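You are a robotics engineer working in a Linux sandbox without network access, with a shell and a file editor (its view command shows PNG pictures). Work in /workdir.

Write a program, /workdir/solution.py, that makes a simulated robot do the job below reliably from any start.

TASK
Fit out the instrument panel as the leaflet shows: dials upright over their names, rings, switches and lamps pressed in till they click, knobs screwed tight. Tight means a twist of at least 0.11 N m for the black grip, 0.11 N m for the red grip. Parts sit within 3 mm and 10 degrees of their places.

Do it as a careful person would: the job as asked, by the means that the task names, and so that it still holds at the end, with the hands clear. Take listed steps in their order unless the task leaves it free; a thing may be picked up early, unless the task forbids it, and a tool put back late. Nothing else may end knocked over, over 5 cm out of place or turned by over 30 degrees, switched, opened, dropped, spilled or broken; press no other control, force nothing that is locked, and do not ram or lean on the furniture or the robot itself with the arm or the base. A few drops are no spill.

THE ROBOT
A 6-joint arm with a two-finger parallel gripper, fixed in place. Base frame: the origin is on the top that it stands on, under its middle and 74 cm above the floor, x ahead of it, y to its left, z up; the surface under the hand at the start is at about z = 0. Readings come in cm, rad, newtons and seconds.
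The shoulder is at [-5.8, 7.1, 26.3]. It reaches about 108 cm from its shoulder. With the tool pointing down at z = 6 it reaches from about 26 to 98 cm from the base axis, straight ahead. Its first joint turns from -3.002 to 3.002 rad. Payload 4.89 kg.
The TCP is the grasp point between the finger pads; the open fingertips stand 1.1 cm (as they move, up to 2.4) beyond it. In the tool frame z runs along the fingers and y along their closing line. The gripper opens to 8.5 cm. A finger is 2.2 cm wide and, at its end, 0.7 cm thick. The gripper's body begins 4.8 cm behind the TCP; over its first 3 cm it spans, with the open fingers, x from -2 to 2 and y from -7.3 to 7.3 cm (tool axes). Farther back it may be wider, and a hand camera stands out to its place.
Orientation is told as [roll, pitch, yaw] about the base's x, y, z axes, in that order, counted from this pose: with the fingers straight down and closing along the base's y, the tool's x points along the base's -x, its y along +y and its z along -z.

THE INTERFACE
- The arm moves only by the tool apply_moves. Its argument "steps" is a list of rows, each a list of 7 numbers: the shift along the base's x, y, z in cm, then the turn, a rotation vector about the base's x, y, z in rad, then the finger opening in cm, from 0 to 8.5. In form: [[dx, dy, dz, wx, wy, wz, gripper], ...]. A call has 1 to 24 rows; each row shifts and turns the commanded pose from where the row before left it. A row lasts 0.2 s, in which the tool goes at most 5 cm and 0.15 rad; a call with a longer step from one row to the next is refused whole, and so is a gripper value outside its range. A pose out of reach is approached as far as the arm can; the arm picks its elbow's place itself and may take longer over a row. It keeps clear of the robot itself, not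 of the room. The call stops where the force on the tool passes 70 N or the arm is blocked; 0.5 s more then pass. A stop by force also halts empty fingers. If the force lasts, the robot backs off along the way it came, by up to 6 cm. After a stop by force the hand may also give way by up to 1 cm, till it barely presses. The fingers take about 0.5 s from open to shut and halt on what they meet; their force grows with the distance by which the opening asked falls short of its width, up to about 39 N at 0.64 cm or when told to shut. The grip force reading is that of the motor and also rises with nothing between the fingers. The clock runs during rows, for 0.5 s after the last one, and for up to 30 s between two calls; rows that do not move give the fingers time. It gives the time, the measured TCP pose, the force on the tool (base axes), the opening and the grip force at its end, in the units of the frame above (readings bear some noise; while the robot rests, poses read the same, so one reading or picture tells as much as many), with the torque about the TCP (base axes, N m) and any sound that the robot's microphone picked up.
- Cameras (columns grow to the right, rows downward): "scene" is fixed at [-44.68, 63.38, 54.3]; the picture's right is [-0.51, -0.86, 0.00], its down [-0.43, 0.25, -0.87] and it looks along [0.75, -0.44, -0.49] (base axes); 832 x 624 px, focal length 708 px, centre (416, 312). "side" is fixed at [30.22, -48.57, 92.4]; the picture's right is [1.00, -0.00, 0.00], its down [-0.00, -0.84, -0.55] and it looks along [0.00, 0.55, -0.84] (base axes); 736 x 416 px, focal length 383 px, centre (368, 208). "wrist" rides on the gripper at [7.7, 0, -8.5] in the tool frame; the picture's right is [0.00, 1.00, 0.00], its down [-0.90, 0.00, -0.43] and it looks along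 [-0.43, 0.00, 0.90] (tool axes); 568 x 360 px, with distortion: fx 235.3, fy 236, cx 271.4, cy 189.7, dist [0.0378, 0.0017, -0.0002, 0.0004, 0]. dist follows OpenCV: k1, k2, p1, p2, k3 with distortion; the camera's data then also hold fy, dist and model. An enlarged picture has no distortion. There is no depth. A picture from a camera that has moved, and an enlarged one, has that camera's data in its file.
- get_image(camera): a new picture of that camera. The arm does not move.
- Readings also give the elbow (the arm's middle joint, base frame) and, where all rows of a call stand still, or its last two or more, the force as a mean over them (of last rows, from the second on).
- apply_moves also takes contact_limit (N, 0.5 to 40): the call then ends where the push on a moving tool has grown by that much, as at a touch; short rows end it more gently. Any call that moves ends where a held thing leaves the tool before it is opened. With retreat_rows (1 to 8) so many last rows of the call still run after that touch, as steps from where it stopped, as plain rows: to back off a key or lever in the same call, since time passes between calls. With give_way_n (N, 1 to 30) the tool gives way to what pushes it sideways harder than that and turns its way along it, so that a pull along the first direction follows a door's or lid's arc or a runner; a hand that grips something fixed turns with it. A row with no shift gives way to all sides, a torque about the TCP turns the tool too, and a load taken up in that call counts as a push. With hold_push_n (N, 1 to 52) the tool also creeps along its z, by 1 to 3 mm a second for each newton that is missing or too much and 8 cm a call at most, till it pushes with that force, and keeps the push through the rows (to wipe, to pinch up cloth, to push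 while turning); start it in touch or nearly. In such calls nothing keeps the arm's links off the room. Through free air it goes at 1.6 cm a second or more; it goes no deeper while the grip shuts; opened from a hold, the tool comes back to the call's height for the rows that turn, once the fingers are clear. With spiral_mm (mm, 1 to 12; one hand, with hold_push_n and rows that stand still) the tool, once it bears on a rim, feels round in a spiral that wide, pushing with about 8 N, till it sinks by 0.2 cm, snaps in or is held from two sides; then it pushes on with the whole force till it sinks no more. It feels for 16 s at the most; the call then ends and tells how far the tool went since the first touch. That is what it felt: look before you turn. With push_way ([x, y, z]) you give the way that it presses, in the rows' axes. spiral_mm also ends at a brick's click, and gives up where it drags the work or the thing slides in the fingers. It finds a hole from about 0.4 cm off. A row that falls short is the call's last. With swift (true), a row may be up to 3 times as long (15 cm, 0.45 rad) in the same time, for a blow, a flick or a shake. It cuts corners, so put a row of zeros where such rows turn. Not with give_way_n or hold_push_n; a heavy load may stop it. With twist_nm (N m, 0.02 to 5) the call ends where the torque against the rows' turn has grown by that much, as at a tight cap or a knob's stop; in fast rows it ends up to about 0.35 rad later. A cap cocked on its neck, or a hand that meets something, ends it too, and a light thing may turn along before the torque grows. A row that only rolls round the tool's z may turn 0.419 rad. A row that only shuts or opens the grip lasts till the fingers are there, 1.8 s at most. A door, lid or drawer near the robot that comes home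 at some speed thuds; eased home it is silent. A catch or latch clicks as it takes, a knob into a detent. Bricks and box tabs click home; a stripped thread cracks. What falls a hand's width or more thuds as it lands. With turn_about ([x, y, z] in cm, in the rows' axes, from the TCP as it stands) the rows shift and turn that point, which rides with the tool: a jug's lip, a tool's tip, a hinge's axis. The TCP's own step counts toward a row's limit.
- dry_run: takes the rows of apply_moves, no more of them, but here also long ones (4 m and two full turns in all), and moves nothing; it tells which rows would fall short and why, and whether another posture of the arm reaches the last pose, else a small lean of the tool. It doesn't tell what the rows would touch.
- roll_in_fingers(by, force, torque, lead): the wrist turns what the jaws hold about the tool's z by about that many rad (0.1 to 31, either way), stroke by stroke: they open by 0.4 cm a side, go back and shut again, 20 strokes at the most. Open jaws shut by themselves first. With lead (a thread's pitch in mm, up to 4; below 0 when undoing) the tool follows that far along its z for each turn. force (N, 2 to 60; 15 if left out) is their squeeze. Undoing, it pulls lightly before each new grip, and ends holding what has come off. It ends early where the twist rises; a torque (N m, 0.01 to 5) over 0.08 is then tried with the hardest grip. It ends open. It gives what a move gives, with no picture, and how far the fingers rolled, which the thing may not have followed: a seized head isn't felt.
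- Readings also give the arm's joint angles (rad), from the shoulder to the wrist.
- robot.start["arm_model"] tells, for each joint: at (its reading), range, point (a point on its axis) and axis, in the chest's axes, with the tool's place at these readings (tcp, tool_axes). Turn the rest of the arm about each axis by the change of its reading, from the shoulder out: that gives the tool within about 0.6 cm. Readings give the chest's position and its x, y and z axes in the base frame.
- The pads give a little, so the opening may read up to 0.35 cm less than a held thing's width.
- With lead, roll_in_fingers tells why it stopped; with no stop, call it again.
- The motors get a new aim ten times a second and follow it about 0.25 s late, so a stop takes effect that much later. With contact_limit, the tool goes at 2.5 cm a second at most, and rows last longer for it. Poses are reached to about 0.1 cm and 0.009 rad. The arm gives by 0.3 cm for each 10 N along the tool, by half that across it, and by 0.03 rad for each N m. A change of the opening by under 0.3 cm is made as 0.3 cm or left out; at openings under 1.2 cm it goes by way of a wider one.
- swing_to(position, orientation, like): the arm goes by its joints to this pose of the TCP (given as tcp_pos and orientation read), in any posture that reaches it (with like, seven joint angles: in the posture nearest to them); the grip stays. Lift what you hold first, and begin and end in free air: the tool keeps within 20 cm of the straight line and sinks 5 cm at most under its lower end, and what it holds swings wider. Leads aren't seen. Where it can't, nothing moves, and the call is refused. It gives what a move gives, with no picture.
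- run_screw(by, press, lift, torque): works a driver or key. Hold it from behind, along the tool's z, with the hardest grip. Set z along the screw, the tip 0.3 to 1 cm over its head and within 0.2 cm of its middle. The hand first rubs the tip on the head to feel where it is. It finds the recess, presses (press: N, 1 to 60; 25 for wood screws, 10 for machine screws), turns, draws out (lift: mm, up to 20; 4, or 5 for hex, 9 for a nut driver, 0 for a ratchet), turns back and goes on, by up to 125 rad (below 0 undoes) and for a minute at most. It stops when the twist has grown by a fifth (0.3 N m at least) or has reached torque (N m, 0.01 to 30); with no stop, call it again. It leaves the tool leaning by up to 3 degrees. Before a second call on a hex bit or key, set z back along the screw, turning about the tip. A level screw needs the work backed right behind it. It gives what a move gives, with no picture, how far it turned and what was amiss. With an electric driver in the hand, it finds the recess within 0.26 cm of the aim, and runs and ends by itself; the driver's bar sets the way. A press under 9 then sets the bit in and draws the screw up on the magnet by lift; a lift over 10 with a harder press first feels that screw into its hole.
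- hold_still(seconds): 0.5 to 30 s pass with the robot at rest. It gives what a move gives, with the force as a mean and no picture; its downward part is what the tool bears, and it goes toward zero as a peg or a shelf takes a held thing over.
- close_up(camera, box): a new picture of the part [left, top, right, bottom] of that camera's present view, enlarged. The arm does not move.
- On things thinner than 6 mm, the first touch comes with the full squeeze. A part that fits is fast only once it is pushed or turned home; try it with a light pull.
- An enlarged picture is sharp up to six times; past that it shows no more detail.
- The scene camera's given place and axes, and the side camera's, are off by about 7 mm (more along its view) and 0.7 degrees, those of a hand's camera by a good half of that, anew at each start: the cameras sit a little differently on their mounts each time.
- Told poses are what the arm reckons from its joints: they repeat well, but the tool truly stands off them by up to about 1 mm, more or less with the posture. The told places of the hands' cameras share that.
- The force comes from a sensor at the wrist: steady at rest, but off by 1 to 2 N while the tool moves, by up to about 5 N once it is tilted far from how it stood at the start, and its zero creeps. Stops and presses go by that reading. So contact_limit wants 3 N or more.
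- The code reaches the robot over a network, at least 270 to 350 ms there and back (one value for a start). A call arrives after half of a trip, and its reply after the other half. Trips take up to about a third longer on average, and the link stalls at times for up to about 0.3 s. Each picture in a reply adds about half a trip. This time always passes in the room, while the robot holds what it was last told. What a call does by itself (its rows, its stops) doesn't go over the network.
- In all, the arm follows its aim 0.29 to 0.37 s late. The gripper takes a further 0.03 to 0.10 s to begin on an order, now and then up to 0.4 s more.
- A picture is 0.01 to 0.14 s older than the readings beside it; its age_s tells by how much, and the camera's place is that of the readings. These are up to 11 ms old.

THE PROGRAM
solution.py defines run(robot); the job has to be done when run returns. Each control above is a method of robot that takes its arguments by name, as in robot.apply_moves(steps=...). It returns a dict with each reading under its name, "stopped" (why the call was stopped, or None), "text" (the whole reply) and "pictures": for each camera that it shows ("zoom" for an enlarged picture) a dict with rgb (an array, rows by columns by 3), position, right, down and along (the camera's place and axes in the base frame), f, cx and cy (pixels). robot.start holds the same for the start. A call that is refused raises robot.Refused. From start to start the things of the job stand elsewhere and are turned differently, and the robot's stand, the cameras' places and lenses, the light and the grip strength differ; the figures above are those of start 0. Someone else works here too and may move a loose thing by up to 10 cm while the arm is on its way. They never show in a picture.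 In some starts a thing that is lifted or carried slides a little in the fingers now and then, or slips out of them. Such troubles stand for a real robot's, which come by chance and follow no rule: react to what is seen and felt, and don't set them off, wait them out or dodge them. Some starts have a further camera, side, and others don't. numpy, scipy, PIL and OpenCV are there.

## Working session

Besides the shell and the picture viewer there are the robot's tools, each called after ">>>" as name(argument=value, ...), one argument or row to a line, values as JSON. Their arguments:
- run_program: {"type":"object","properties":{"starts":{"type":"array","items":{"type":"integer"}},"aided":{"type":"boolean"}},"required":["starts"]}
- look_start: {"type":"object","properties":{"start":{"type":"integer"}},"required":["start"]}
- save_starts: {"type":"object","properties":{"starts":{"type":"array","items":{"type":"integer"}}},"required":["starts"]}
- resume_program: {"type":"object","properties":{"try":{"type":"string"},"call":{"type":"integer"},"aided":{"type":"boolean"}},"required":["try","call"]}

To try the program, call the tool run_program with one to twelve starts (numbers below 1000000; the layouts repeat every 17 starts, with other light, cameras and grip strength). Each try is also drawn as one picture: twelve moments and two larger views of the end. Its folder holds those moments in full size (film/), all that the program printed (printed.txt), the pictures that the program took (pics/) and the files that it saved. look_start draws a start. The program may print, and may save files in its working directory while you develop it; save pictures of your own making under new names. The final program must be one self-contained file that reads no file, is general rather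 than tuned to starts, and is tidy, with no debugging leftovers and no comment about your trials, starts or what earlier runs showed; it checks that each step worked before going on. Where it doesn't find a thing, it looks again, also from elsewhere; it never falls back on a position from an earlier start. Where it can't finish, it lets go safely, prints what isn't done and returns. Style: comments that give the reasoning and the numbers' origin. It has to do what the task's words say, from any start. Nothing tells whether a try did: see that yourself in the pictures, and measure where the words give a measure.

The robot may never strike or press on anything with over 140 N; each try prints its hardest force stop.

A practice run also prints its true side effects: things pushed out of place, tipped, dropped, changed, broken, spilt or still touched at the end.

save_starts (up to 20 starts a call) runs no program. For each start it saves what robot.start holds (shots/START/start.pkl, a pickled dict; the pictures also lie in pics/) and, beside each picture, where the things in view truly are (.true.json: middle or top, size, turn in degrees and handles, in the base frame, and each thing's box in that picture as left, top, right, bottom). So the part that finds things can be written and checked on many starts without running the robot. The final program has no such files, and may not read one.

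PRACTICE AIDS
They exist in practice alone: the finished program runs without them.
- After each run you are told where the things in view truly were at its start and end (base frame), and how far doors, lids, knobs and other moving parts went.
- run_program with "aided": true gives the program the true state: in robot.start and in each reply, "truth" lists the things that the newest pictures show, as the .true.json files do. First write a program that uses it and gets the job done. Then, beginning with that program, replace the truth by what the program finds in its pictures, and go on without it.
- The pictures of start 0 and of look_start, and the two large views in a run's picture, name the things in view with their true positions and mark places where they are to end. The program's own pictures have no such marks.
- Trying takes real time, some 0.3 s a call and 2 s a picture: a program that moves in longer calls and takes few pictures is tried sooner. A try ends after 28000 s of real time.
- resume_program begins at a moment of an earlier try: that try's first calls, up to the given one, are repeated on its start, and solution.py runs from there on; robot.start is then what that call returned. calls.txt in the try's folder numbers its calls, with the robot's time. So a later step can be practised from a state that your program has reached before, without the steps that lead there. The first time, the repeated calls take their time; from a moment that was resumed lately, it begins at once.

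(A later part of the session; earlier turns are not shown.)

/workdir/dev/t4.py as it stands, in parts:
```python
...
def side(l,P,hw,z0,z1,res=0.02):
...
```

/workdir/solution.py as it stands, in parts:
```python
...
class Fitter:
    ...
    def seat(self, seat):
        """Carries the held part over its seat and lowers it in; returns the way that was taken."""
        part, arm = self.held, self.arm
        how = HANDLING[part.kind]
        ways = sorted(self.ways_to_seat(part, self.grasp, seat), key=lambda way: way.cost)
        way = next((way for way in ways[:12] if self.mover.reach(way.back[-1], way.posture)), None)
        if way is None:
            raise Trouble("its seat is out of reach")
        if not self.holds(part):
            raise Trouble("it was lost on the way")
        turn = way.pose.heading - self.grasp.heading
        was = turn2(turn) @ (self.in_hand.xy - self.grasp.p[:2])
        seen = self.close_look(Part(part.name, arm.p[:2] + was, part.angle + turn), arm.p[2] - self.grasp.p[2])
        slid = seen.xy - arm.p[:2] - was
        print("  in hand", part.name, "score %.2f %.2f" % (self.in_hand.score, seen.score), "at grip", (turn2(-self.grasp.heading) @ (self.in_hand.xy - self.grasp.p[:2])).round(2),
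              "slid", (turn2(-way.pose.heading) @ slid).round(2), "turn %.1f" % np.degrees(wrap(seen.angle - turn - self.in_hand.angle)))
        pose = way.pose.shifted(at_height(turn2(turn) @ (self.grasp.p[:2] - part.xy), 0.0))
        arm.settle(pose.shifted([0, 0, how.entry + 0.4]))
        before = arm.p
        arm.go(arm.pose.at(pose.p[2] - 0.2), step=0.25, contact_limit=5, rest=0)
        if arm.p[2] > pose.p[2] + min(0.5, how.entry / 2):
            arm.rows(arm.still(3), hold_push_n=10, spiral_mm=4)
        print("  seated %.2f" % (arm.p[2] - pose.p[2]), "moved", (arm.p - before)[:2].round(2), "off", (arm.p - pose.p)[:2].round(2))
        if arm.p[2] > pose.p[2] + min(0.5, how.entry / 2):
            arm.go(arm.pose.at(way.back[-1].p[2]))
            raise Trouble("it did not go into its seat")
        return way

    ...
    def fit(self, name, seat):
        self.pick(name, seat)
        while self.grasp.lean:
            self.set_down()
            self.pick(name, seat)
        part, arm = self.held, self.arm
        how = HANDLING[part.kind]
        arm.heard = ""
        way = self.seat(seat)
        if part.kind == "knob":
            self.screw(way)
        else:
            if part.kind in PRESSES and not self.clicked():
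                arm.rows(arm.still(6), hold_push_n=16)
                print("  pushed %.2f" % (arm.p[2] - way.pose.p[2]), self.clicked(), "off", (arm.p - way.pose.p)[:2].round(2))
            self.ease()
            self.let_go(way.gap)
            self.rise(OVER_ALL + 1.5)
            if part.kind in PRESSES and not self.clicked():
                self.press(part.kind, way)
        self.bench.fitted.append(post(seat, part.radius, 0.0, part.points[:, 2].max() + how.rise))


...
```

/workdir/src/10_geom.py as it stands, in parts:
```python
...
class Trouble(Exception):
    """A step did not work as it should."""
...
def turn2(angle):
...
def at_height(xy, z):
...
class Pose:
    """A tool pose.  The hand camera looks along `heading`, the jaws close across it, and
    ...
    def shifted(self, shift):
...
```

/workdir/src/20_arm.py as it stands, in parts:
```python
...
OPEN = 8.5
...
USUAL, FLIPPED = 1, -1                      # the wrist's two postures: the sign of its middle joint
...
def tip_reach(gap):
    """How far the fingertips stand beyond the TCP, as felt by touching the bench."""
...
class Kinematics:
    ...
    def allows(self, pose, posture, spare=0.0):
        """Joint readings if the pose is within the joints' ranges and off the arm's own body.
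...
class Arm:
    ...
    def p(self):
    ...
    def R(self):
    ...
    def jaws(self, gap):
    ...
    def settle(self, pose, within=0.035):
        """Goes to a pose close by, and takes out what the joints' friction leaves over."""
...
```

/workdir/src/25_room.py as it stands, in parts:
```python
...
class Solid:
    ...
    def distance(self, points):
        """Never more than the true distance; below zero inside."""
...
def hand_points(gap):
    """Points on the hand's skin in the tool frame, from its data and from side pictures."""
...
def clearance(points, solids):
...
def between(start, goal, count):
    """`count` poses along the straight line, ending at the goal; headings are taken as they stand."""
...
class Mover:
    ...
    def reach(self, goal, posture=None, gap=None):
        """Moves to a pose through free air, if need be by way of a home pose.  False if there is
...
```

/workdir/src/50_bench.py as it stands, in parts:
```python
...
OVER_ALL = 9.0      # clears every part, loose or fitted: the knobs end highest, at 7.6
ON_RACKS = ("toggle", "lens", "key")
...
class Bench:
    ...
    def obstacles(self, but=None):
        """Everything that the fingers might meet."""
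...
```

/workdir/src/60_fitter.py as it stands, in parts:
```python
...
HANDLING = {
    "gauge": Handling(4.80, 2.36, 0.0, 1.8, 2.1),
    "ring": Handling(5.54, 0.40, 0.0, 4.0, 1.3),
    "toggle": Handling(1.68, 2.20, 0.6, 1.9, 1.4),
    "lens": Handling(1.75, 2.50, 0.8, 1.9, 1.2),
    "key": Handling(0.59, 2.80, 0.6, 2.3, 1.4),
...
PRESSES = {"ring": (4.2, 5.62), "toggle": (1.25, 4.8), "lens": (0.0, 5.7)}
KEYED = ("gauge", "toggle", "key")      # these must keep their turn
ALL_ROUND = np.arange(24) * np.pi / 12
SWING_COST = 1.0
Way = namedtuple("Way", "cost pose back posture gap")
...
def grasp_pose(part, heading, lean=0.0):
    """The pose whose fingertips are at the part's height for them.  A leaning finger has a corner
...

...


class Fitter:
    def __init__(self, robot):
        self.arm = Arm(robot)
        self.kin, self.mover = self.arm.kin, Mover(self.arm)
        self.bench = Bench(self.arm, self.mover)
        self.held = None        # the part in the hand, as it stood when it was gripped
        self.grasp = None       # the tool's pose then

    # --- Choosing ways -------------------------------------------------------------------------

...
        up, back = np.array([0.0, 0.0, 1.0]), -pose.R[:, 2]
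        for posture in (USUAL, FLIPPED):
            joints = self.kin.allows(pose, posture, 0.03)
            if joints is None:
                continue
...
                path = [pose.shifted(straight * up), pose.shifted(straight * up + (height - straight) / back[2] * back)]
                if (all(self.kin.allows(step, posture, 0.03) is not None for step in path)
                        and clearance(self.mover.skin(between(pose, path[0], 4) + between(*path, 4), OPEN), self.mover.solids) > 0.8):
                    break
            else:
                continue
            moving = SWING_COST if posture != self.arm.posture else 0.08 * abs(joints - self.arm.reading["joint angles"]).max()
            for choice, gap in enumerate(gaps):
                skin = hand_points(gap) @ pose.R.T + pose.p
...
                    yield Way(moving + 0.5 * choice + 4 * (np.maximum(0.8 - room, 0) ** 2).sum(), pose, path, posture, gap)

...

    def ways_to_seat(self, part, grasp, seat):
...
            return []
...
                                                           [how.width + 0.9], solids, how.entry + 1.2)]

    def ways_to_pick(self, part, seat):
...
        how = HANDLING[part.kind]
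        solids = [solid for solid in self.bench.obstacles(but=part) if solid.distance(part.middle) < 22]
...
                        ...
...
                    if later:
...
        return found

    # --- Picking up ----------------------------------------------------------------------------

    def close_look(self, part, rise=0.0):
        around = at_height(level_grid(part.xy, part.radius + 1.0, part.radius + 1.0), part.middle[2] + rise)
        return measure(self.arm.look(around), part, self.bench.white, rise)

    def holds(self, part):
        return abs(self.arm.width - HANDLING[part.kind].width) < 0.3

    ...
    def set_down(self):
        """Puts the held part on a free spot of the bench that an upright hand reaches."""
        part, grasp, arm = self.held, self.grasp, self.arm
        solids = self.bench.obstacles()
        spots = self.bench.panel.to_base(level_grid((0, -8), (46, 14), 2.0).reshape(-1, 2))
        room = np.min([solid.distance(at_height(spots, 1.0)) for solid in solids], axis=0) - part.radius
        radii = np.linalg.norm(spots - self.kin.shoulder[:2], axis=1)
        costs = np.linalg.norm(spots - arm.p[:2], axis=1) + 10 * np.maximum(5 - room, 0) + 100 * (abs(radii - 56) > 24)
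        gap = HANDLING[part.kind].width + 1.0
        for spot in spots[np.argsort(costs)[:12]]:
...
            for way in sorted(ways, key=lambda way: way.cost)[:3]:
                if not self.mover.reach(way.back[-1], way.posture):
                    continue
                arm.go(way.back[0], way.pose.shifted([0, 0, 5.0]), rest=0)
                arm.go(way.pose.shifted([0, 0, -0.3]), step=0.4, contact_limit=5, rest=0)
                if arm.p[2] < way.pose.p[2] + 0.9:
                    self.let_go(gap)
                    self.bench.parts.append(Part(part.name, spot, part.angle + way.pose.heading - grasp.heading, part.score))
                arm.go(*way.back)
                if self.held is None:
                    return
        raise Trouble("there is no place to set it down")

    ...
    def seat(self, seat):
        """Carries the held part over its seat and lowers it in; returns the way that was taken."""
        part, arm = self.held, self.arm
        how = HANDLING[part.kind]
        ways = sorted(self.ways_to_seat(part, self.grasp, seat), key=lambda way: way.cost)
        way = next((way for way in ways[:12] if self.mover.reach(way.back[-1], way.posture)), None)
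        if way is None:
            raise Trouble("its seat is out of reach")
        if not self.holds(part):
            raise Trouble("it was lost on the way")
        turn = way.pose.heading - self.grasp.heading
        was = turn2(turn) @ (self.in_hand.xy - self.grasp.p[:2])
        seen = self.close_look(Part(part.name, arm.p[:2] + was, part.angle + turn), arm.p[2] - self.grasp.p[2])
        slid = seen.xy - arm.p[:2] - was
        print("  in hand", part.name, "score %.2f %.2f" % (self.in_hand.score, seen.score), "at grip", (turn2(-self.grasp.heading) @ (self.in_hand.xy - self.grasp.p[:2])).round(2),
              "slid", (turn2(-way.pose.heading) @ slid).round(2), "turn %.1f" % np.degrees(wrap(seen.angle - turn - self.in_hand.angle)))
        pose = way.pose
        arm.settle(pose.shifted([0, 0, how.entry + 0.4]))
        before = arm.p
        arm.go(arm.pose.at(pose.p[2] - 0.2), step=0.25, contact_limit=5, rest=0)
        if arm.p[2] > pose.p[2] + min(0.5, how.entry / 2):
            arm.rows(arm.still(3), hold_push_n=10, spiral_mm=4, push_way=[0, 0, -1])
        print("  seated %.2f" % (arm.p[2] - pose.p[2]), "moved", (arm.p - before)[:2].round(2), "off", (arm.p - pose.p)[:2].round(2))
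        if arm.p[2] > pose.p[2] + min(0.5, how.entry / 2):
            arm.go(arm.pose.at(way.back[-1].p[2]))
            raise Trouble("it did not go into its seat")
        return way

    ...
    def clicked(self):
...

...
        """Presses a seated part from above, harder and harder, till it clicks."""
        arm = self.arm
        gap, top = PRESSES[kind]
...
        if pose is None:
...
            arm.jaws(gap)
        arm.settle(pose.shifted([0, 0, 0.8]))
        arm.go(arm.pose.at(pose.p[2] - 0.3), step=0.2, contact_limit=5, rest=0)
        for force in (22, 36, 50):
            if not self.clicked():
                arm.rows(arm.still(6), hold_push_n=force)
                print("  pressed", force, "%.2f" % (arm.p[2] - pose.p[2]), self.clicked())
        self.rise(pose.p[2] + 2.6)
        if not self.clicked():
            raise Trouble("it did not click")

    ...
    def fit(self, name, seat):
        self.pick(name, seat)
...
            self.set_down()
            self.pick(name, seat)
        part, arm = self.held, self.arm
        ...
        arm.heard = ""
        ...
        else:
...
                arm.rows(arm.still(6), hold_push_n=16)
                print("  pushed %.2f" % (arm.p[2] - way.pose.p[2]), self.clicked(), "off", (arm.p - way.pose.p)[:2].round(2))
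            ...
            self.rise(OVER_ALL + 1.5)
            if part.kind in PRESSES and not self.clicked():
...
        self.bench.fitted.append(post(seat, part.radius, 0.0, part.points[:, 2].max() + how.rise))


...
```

```bash
cd /workdir && python3 - <<'EOF'
s=open('src/60_fitter.py').read()
a=s.index("    def ways(self"); b=s.index("    # --- Picking up")
s=s[:a]+'''    def ways(self, pose, gaps, solids, height, slanted=False):
        """The ways to come down to a pose from `height` above it, in either posture; `slanted` lets a
        leaning hand come along its fingers.  The cost counts the joints' travel, and things that
        stand within 0.8 cm beside the fingers."""
        up, back = np.array([0.0, 0.0, 1.0]), -pose.R[:, 2]
        for posture in (USUAL, FLIPPED):
            joints = self.kin.allows(pose, posture, 0.03)
            if joints is None:
                continue
            for straight in (height, 2.0, 0.5) if slanted and pose.lean else (height,):
                path = [pose.shifted(straight * up), pose.shifted(straight * up + (height - straight) / back[2] * back)]
                if (all(self.kin.allows(step, posture, 0.03) is not None for step in path)
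                        and clearance(self.mover.skin(between(pose, path[0], 4) + between(*path, 4), OPEN), self.mover.solids) > 0.8):
                    break
            else:
                continue
            moving = SWING_COST if posture != self.arm.posture else 0.08 * abs(joints - self.arm.reading["joint angles"]).max()
            for choice, gap in enumerate(gaps):
                skin = hand_points(gap) @ pose.R.T + pose.p
                if clearance(skin, solids) > 0.05 and skin[:, 2].min() > 0.1:
                    room = np.array([solid.distance(skin + 0.6 * up).min() for solid in solids])
                    yield Way(moving + 0.5 * choice + 4 * (np.maximum(0.8 - room, 0) ** 2).sum(), pose, path, posture, gap)

    def around_seat(self, seat, but=None):
        return [solid for solid in self.bench.obstacles(but) if -0.3 < solid.distance(at_height(seat, 4.0)) < 22]

    def ways_to_seat(self, part, grasp, seat):
        """The ways to bring a part, gripped at `grasp`, to its seat.  Only an upright hand turns a knob."""
        if part.kind == "knob" and grasp.lean:
            return []
        how, solids = HANDLING[part.kind], self.around_seat(seat, part)
        turns = [self.bench.panel.angle - part.angle] if part.kind in KEYED else ALL_ROUND - grasp.heading
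        return [way for turn in turns for way in self.ways(carried(grasp, part, seat, turn, how.rise),
                                                           [how.width + 0.9], solids, how.entry + 1.2)]

    def ways_to_pick(self, part, seat):
        """The ways to pick a part up, with the cost of getting it into its seat.  The hand leans only
        where an upright one doesn't get at it: close to the arm's base, or at the end of its reach."""
        how = HANDLING[part.kind]
        solids = [solid for solid in self.bench.obstacles(but=part) if solid.distance(part.middle) < 22]
        headings = {"toggle": part.angle + np.array([0.5, -0.5]) * np.pi,
                    "key": part.angle + np.array([0, 1]) * np.pi}.get(part.kind, ALL_ROUND)
        gaps, found, onward = [how.width + 1.3, how.width + 0.7], [], {}
        for lean in (0.0, 0.2, -0.2, 0.35, -0.35, 0.5, -0.5, 0.65, 0.8, 0.95):
            extra = 4 + 3 * abs(lean) if lean else 0.0
            if found and min(way.cost for way in found) < extra + 1:
                break
            for heading in headings:
                for way in self.ways(grasp_pose(part, heading, lean), gaps, solids, OVER_ALL + 0.3 - how.tips, True):
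                    key = (heading * (part.kind in KEYED), lean)
                    if key not in onward:
                        onward[key] = self.ways_to_seat(part, way.pose, seat)
                    # A swing of the wrist with the part in hand counts double, setting it down on the way triple.
                    later = [to.cost + SWING_COST * (2 * (to.posture != way.posture) - (to.posture != self.arm.posture))
                             for to in onward[key]] + [3 * SWING_COST] * (lean != 0 and part.kind not in ON_RACKS)
                    if later:
                        found.append(way._replace(cost=way.cost + extra + min(later)))
        return found

'''+s[b:]
s=s.replace('''class Fitter:
''','''def carried(grasp, part, xy, turn, rise=0.0):
    """The tool's pose that takes a part, gripped at `grasp`, to another place and turn."""
    return Pose(at_height(xy + turn2(turn) @ (grasp.p[:2] - part.xy), grasp.p[2] + rise), grasp.heading + turn, grasp.lean)


class Fitter:
''')
s=s.replace('''            ways = [way for turn in ALL_ROUND for way in self.ways(
                Pose(at_height(spot + turn2(turn) @ (grasp.p[:2] - part.xy), grasp.p[2]), grasp.heading + turn, grasp.lean),
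                [gap], solids, OVER_ALL + 0.3)]
''','''            ways = [way for turn in ALL_ROUND for way in self.ways(carried(grasp, part, spot, turn), [gap], solids, OVER_ALL + 0.3)]
''')
s=s.replace('''        pose = way.pose.shifted(at_height(turn2(turn) @ (self.grasp.p[:2] - part.xy), 0.0))
''','''        pose = way.pose
''').replace("hold_push_n=10, spiral_mm=4)","hold_push_n=10, spiral_mm=4, push_way=[0, 0, -1])")
s=s.replace('''        while self.grasp.lean:
''','''        while not self.ways_to_seat(self.held, self.grasp, seat):
''').replace("if part.kind in PRESSES and not self.clicked():\n                arm.rows","if part.kind in PRESSES and not self.clicked() and not way.pose.lean:\n                arm.rows")
s=s.replace("self.press(part.kind, way)","self.press(part.kind, seat)")
a=s.index("    def press(self"); b=s.index("        arm.settle(pose.shifted([0, 0, 0.8]))")
s=s[:a]+'''    def press(self, kind, seat):
        """Presses a seated part from above, harder and harder, till it clicks."""
        arm = self.arm
        gap, top = PRESSES[kind]
        # A toggle's head leaves room beside its lever only along its long side.
        headings = self.bench.panel.angle + np.array([0, np.pi]) if kind == "toggle" else arm.pose.heading + ALL_ROUND
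        ways = sorted((way for heading in headings for way in self.ways(Pose(at_height(seat, top + tip_reach(gap)), heading),
                                                                        [gap], self.around_seat(seat), 3.5)), key=lambda way: way.cost)
        pose = next((way.pose for way in ways if self.mover.reach(way.back[-1], way.posture, gap)), None)
        if pose is None:
            raise Trouble("there is no way to press it")
        if abs(arm.width - gap) > 0.3:
            arm.jaws(gap)
'''+s[b:]
open('src/60_fitter.py','w').write(s)
EOF
python3 dev/fake.py 3,8,9,10,16,13,6
```

```text
3 8s swings 2 t 517 g(0.2) g(0.1) g(0.1) g~0.20(4.8) g(0.1) r(0.1) r(0.1) r(0.1) rF(1.0) rF(0.1) t(2.1) t(1.4) t~0.35(5.8) l(0.1) l(0.1) k(0.1) k~-0.35(8.1) k(0.1) k(0.1)
8 10s swings 3 t 517 g(0.2) gF~0.20(5.6) gF(0.1) gF(0.1) gF(0.1) rF(0.1) rF(0.1) rF(0.2) rF(0.1) rF(0.1) tF(1.2) tF(1.1) tF(0.3) lF(0.1) lF(0.1) k(3.0) SW kF(0.1) kF(0.2)
9 9s swings 3 t 511 g(0.2) gF~0.20(5.6) gF(0.1) gF(0.1) gF(0.1) rF(0.1) rF(0.1) rF(0.1) rF(0.1) rF(0.1) tF(1.1) tF(1.1) tF(0.3) lF(0.1) lF(0.1) k(3.0) SW kF(0.1) kF(0.2)
10 22s swings 2 t 520 g(0.1) g(0.0) g(0.1) g~0.20(4.8) g(0.1) r(0.1) r(0.1) rF(1.0) !!bezel ring: its seat is out of reach rF(0.1) rF(0.1) t(2.1) t(1.4) t~0.35(5.8) l(0.1) l(0.1) k(0.1) k~-0.35(8.2) k(0.1) k(0.1)
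16 9s swings 3 t 516 g(0.2) gF~0.20(5.6) gF(0.1) gF(0.1) gF(0.2) rF(0.1) rF(0.1) rF(0.1) rF(0.1) rF(0.1) tF(1.1) tF(1.1) tF(0.3) lF(0.1) lF(0.1) k(3.0) SW kF(0.1) kF(0.2)
13 9s swings 5 t 542 g(0.2) g(0.1) g(0.1) g(0.1) gF(1.0) rF(0.1) rF(0.2) rF(0.2) rF(0.1) rF~-0.35(5.3) tF(1.2) tF(1.3) t(3.2) SW lF(0.1) lF(0.1) kF(0.1) k(3.1) SW kF(0.2)
6 9s swings 3 t 516 g(0.2) gF(1.0) gF(0.1) gF(0.1) gF(0.1) rF(0.1) rF(0.1) rF(0.2) r(1.0) rF~0.50(6.5) tF(1.4) tF(1.3) tF(0.3) lF(0.1) lF(0.1) kF(0.1) kF(0.1) kF(0.2)
```

```bash
cd /workdir && ls && wc -l src/*.py dev/*.py && cat src/10_geom.py src/20_arm.py
```

```text
build.sh
dev
pics
runs
shots
solution.py
src
start0
   151 src/10_geom.py
   241 src/20_arm.py
   172 src/25_room.py
   163 src/30_panel.py
   271 src/40_parts.py
   167 src/50_bench.py
   347 src/60_fitter.py
    39 dev/base.py
    52 dev/devlog.py
    34 dev/exp1.py
    56 dev/exp2.py
    21 dev/exp3.py
    32 dev/exp4.py
    48 dev/fake.py
    24 dev/kin.py
    22 dev/lay.py
    16 dev/mont.py
    18 dev/prod.py
    12 dev/run.py
    21 dev/show.py
    10 dev/summ.py
     8 dev/t1.py
    37 dev/t10.py
    11 dev/t11.py
     9 dev/t12.py
    18 dev/t13.py
    62 dev/t2.py
    23 dev/t3.py
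    23 dev/t4.py
    10 dev/t5.py
     6 dev/t6.py
    15 dev/t7.py
    26 dev/t8.py
    17 dev/t9.py
    35 dev/vis.py
  2217 total
import re
from collections import namedtuple

import cv2
import numpy as np
from scipy.ndimage import gaussian_filter1d
from scipy.optimize import least_squares, minimize
from scipy.spatial.transform import Rotation

# Lengths are in cm, angles in rad and forces in N throughout.


class Trouble(Exception):
    """A step did not work as it should."""


def wrap(angle):
    return (angle + np.pi) % (2 * np.pi) - np.pi


def unit(angle):
    """Level unit vector(s) in the plane."""
    return np.stack([np.cos(angle), np.sin(angle)], -1)


def turn2(angle):
    c, s = np.cos(angle), np.sin(angle)
    return np.array([[c, -s], [s, c]])


def turn3(angle):
    return Rotation.from_rotvec([0, 0, angle]).as_matrix()


def at_height(xy, z):
    xy = np.asarray(xy, float)[..., :2]
    return np.concatenate([xy, np.broadcast_to(z, xy.shape[:-1])[..., None]], -1)


def sample(image, uv):
    """An image's values at pixel places of any shape; zero outside it."""
    flat = np.asarray(uv, np.float32).reshape(-1, 2)
    count, width = len(flat), 1024   # remap takes no side longer than 32767
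    grid = np.zeros((-(-max(count, 1) // width) * width, 2), np.float32)
    grid[:count] = flat
    values = cv2.remap(image, grid.reshape(-1, width, 2), None, cv2.INTER_LINEAR)
    return values.reshape((-1,) + image.shape[2:])[:count].reshape(uv.shape[:-1] + image.shape[2:])


FINGERS_DOWN = np.diag([-1.0, 1.0, -1.0])


def tool_axes(orientation):
    return Rotation.from_euler("xyz", orientation).as_matrix() @ FINGERS_DOWN


class Pose:
    """A tool pose.  The hand camera looks along `heading`, the jaws close across it, and
    `lean` swings the fingers about their closing line towards the camera's side."""

    def __init__(self, position, heading, lean=0.0):
        self.p, self.heading, self.lean = np.array(position, float), float(heading), float(lean)
        self.R = tool_axes([0.0, self.lean, self.heading])

    def shifted(self, shift):
        return Pose(self.p + shift, self.heading, self.lean)

    def at(self, z):
        return Pose(at_height(self.p, z), self.heading, self.lean)


class View:
    """One picture with its camera.  `error` is the mounting error in the camera's own axes:
    three shifts, then a rotation vector."""

    def __init__(self, picture, error=None):
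        self.picture = picture
        self.rgb = picture["rgb"]
        u, _, vt = np.linalg.svd(np.array([picture["right"], picture["down"], picture["along"]], float).T)
        self.told_c, self.told_R = np.array(picture["position"], float), u @ vt
        self.c, self.R = self.told_c, self.told_R
        if error is not None:
            self.c = self.c + self.R @ error[:3]
            self.R = self.R @ Rotation.from_rotvec(error[3:]).as_matrix()
        self.f = np.array([picture["f"], picture.get("fy", picture["f"])])
        # The told centre counts from the picture's corner, arrays from the first pixel's middle.
        self.centre = np.array([picture["cx"], picture["cy"]]) - 0.5
        self.dist = np.array(picture.get("dist", np.zeros(5)), float)
        self.size = np.array(self.rgb.shape[1::-1])
        self._smooth = None

    @property
    def smooth(self):
        if self._smooth is None:
            self._smooth = cv2.GaussianBlur(self.rgb.astype(np.float32), (0, 0), 0.7)
        return self._smooth

    def project(self, points):
        q = (np.asarray(points, float) - self.c) @ self.R
        depth = np.maximum(q[..., 2], 1e-3)
        x, y = np.clip(q[..., 0] / depth, -9, 9), np.clip(q[..., 1] / depth, -9, 9)
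        k1, k2, p1, p2, k3 = self.dist
        r2 = x * x + y * y
        k = 1 + r2 * (k1 + r2 * (k2 + r2 * k3))
        bent = np.stack([x * k + 2 * p1 * x * y + p2 * (r2 + 2 * x * x),
                         y * k + 2 * p2 * x * y + p1 * (r2 + 2 * y * y)], -1)
        return bent * self.f + self.centre

    def inside(self, uv, margin=2):
        return ((uv >= margin) & (uv <= self.size - 1 - margin)).all(-1)

    def rays(self, uv):
        flat = ((np.asarray(uv, float) - self.centre) / self.f).reshape(-1, 1, 2)
        if self.dist.any():
            flat = cv2.undistortPoints(flat, np.eye(3), self.dist)
        return at_height(flat.reshape(-1, 2), 1.0) @ self.R.T

    def on_level(self, uv, z):
        """Where the pixels' rays meet the level plane at height z."""
        rays = self.rays(uv)
        return (self.c + rays * ((z - self.c[2]) / rays[:, 2])[:, None])[:, :2]

    def sample(self, uv):
        return sample(self.smooth, uv)


def level_grid(centre, half, step, angle=0.0):
    """Points of a level grid about `centre`, as rows by columns by 2, y growing with the rows."""
    nx, ny = np.round(np.broadcast_to(half, 2) / step).astype(int)
    grid = np.stack(np.meshgrid(np.arange(-nx, nx + 1), np.arange(-ny, ny + 1)), -1) * step
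    return grid @ turn2(angle).T + np.asarray(centre)[:2]


def pixel_size(view, point):
    """How many cm a pixel spans at a point."""
    return float((point - view.c) @ view.R[:, 2] / view.f[0])


def plan_view(view, centre, half, step, z, blur):
    """The level plane at height z as seen from straight above, blurred to about `blur` cm."""
    image = view.sample(view.project(at_height(level_grid(centre, half, step), z)))
    more = blur ** 2 - (1.1 * pixel_size(view, at_height(centre, z))) ** 2
    return cv2.GaussianBlur(image, (0, 0), np.sqrt(more) / step) if more > 0 else image


def edge_field(image, step, faint):
    """Edge directions as vectors of double the angle (so that light-to-dark equals dark-to-light),
    whose length nears 1 where the colours change by much more than the share `faint` per cm."""
    dy, dx = np.gradient(np.log(image + 12), step, axis=(0, 1))
    strength = (dx * dx + dy * dy).mean(-1) + faint ** 2
    return np.dstack([(dx * dx - dy * dy).mean(-1) / strength, (2 * dx * dy).mean(-1) / strength]).astype(np.float32)


# ---------------------------------------------------------------------------------------------
# The arm
# ---------------------------------------------------------------------------------------------

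OPEN = 8.5
ROW_SHIFT, ROW_TURN, ROWS = 4.6, 0.14, 24   # a little under the interface's limits for a row
USUAL, FLIPPED = 1, -1                      # the wrist's two postures: the sign of its middle joint
MAST = (-8.0, -17.0)                        # the mast on the robot's own stand


def tip_reach(gap):
    """How far the fingertips stand beyond the TCP, as felt by touching the bench."""
    return float(np.interp(gap, [0, 1.8, 3.0, 5.0, 6.5, 8.5], [2.35, 2.35, 2.28, 2.0, 1.7, 1.08]))


class Kinematics:
    """Closed-form joint angles, with the lengths taken from the robot's own arm model."""

    def __init__(self, start):
        model = start["arm_model"]
        chest = np.array(start["chest position"])
        point, axis = np.array(model["point"]) + chest, np.array(model["axis"])
        side = axis[1]

        def length(a, b):
            d = point[b] - point[a]
            return np.linalg.norm(d - side * (d @ side))

        self.shoulder = point[0]
        self.upper, self.fore = length(1, 3), length(3, 4)
        self.offset = (point[5] - point[0]) @ side
        self.wrist, self.hand = abs(axis[5:7] @ (np.array(model["tcp"]) + chest - point[5]))
        self.low, self.high = np.array(model["range"]).T

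    def radius(self, p):
        return float(np.linalg.norm(p[:2] - self.shoulder[:2]))

    def bearing(self, p):
        return float(np.arctan2(p[1] - self.shoulder[1], p[0] - self.shoulder[0]))

    def joints(self, pose, posture):
        """The seven joint readings for a pose, or None if the links cannot span it."""
        along = pose.R[:, 2]
        centre = pose.p - self.hand * along
        if self.radius(centre) <= self.offset:
            return None
        q1 = self.bearing(centre) - np.arcsin(self.offset / self.radius(centre))
        out, side = at_height(unit(q1), 0.0), at_height(unit(q1 + np.pi / 2), 0.0)
        link = posture * np.cross(along, side)
        link /= np.linalg.norm(link) + 1e-9
        end = centre - self.wrist * link - self.shoulder
        x, z = end @ out, end[2]
        cos3 = (x * x + z * z - self.upper ** 2 - self.fore ** 2) / (2 * self.upper * self.fore)
        if abs(cos3) > 1:
            return None
        q3 = np.arccos(cos3)
        q2 = np.arctan2(x, z) - np.arctan2(self.fore * np.sin(q3), self.upper + self.fore * cos3)
        middle = (self.low[4] + self.high[4]) / 2
        q4 = middle + wrap(q2 + q3 - np.arctan2(-link[2], link @ out) - middle)
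        q5 = np.arctan2(along @ np.cross(side, link), along @ side)
        q6 = np.arctan2(-pose.R[:, 0] @ np.cross(along, link), -pose.R[:, 0] @ link)
        return np.array([q1, q2, 0.0, q3, q4, q5, q6])

    def place(self, q):
        """TCP and tool axes for joint readings."""
        out, side = at_height(unit(q[0]), 0.0), at_height(unit(q[0] + np.pi / 2), 0.0)
        up = np.array([0.0, 0.0, 1.0])
        pitch = q[1] + q[3] - q[4]
        link = out * np.cos(pitch) - up * np.sin(pitch)
        along = side * np.cos(q[5]) + np.cross(side, link) * np.sin(q[5])
        x = -link * np.cos(q[6]) - np.cross(along, link) * np.sin(q[6])
        p = (self.shoulder + self.upper * (out * np.sin(q[1]) + up * np.cos(q[1]))
             + self.fore * (out * np.sin(q[1] + q[3]) + up * np.cos(q[1] + q[3]))
             + self.offset * side + self.wrist * link + self.hand * along)
        return p, np.stack([x, np.cross(along, x), along], 1)

    def allows(self, pose, posture, spare=0.0):
        """Joint readings if the pose is within the joints' ranges and off the arm's own body.

        By dry runs, the forearm meets the shoulder once the elbow is bent beyond 2.79 rad, and
        the wrist does once its centre is within 19 to 20 cm of the first axis.  An elbow of at
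        least 0.25 rad leaves some stretch for small corrections."""
        q = self.joints(pose, posture)
        if q is None or not 0.25 + spare <= q[3] <= 2.77 - spare / 4:
            return None
        if self.radius(pose.p - self.hand * pose.R[:, 2]) < 20.0 + 4 * spare:
            return None
        # Leaning back, the upper arm (radius 6.5) may meet the mast (radius 3.5) on the stand.
        back = np.linspace(0, self.upper * np.sin(q[1]), 5)[:, None, None] * unit(q[0])
        arm = self.shoulder[:2] + back + np.array([0.0, 7.0, 14.0])[:, None] * unit(q[0] + np.pi / 2)
        if np.linalg.norm(arm - MAST, axis=-1).min() < 10.5:
            return None
        margin = np.array([0.05, 0.05, 0.0, 0.0, 0.04, 0.05, 0.13]) + spare * np.array([1, 1, 0, 0, 0.3, 1, 1])
        return q if ((q >= self.low + margin) & (q <= self.high - margin)).all() else None


class Arm:
    """Moves the tool to absolute poses and keeps the latest readings."""

    def __init__(self, robot):
        self.robot, self.reading = robot, robot.start
        self.kin = Kinematics(robot.start)
        self.gap = min(OPEN, robot.start["finger_gap"])
        self.aim_p, self.aim_R = self.p, self.R
        self.heard = ""
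        camera = View(robot.start["pictures"]["wrist"])
        self.camera_at = self.R.T @ (camera.c - self.p)
        self.camera_axes = self.R.T @ camera.R
        self.camera_error = np.zeros(6)

    @property
    def p(self):
        return np.array(self.reading["tcp_pos"], float)

    @property
    def R(self):
        return tool_axes(self.reading["orientation"])

    @property
    def force(self):
        return np.array(self.reading.get("mean force", self.reading["contact_force"]), float)

    @property
    def width(self):
        return self.reading["finger_gap"]

    @property
    def posture(self):
        return USUAL if self.reading["joint angles"][5] > 0 else FLIPPED

    @property
    def pose(self):
        """The commanded pose."""
        heading = np.arctan2(-self.aim_R[0, 1], self.aim_R[1, 1])
        lean = np.arctan2(self.aim_R[2, 0], -self.aim_R[2, 2])
        return Pose(self.aim_p, heading, lean)

    def call(self, name, **arguments):
        reply = getattr(self.robot, name)(**arguments)
        self.reading = reply
        self.heard += reply["text"]
        return reply

    def resync(self):
        self.aim_p, self.aim_R = self.p, self.R

    def rows(self, rows, **options):
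        """Runs rows of any number; True if they all ran as asked.

        Rows count from the commanded pose, which the replies don't tell, so it is tracked here.
        Under load it lies beyond the measured one by the arm's give: 0.3 cm for 10 N along the
        tool.  A reading in free air that is off by more than the arm's accuracy resets it."""
        for first in range(0, len(rows), ROWS):
            part = np.array(rows[first:first + ROWS], float)
            before = self.aim_p
            reply = self.call("apply_moves", steps=part.tolist(), **options)
            self.gap = part[-1, 6]
            self.aim_p = self.aim_p + part[:, :3].sum(0)
            for row in part:
                self.aim_R = Rotation.from_rotvec(row[3:6]).as_matrix() @ self.aim_R
            if "on the row's line" in reply["text"] and not part[:, 3:6].any() and part[:, :3].any():
                way = (self.aim_p - before) / np.linalg.norm(self.aim_p - before)
                self.aim_p = before + way * ((self.p - before) @ way)
            elif reply["stopped"] or "out of reach" in reply["text"]:
                self.resync()
            elif "hold_push_n" in options:
                self.aim_p = self.p - [0, 0, 0.03 * self.force[2]]
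            elif np.linalg.norm(self.force) < 3 and not part[-1, :6].any():
                if np.linalg.norm(self.p - self.aim_p) > 0.16:
                    self.aim_p = self.p
                if Rotation.from_matrix(self.R @ self.aim_R.T).magnitude() > 0.016:
                    self.aim_R = self.R
            if reply["stopped"] or "out of reach" in reply["text"]:
                return False
        return True

    def in_reach(self, poses):
        """Asks the robot whether it can follow these poses, thinned out to one call's rows."""
        picks = np.unique(np.linspace(0, len(poses) - 1, min(len(poses), ROWS)).round().astype(int))
        rows, p, R = [], self.aim_p, self.aim_R
        for pose in (poses[i] for i in picks):
            rows.append([*(pose.p - p), *Rotation.from_matrix(pose.R @ R.T).as_rotvec(), self.gap])
            p, R = pose.p, pose.R
        return "fall short" not in self.robot.dry_run(steps=np.array(rows).tolist())["text"]

    def rows_through(self, poses, gap=None, step=ROW_SHIFT):
        """Rows from the commanded pose through the given poses, each leg a straight line."""
        gap = self.gap if gap is None else gap
        rows, p, R = [], self.aim_p, self.aim_R
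        for pose in poses:
            shift, turn = pose.p - p, Rotation.from_matrix(pose.R @ R.T).as_rotvec()
            count = int(max(1, np.ceil(np.linalg.norm(shift) / step), np.ceil(np.linalg.norm(turn) / ROW_TURN)))
            rows += [[*(shift / count), *(turn / count), gap]] * count
            p, R = pose.p, pose.R
        return rows

    def still(self, count=1, gap=None):
        return [[0, 0, 0, 0, 0, 0, self.gap if gap is None else gap]] * count

    def go(self, *poses, gap=None, step=ROW_SHIFT, rest=1, **options):
        return self.rows(self.rows_through(poses, gap, step) + self.still(rest, gap), **options)

    def jaws(self, gap):
        self.rows(self.still(3, gap))

    def settle(self, pose, within=0.035):
        """Goes to a pose close by, and takes out what the joints' friction leaves over."""
        self.go(pose)
        for _ in range(2):
            miss = pose.p - self.p
            if not within < np.linalg.norm(miss[:2]) < 0.5:
                break
            self.rows([[miss[0], miss[1], 0, 0, 0, 0, self.gap]] + self.still())

    def view_from(self, pose):
        """The hand camera as it would stand at a pose, without a picture."""
        right, down, along = (pose.R @ self.camera_axes).T
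        picture = dict(self.robot.start["pictures"]["wrist"], position=pose.p + pose.R @ self.camera_at,
                       right=right, down=down, along=along)
        return self.hand_view(picture)

    def hand_view(self, picture):
        view = View(picture, self.camera_error)
        view.tool_R = view.told_R @ self.camera_axes.T
        view.tool_p = view.told_c - view.tool_R @ self.camera_at
        view.gap = self.width
        return view

    def look(self, around=None):
        """A picture from the hand camera; enlarged to hold the given points, if any."""
        if around is None:
            return self.hand_view(self.robot.get_image(camera="wrist")["pictures"]["wrist"])
        whole = self.view_from(self.pose)
        uv = np.clip(whole.project(around).reshape(-1, 2), 0, whole.size)
        # The picture keeps its shape, and gains no detail past six times.
        half = whole.size * np.clip((np.ptp(uv, axis=0) / whole.size).max(), 1 / 6, 0.9) / 2
        middle = np.clip((uv.min(0) + uv.max(0)) / 2, half, whole.size - half)
        box = [int(round(v)) for v in (*(middle - half), *(middle + half))]
        return self.hand_view(self.robot.close_up(camera="wrist", box=box)["pictures"]["zoom"])
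```

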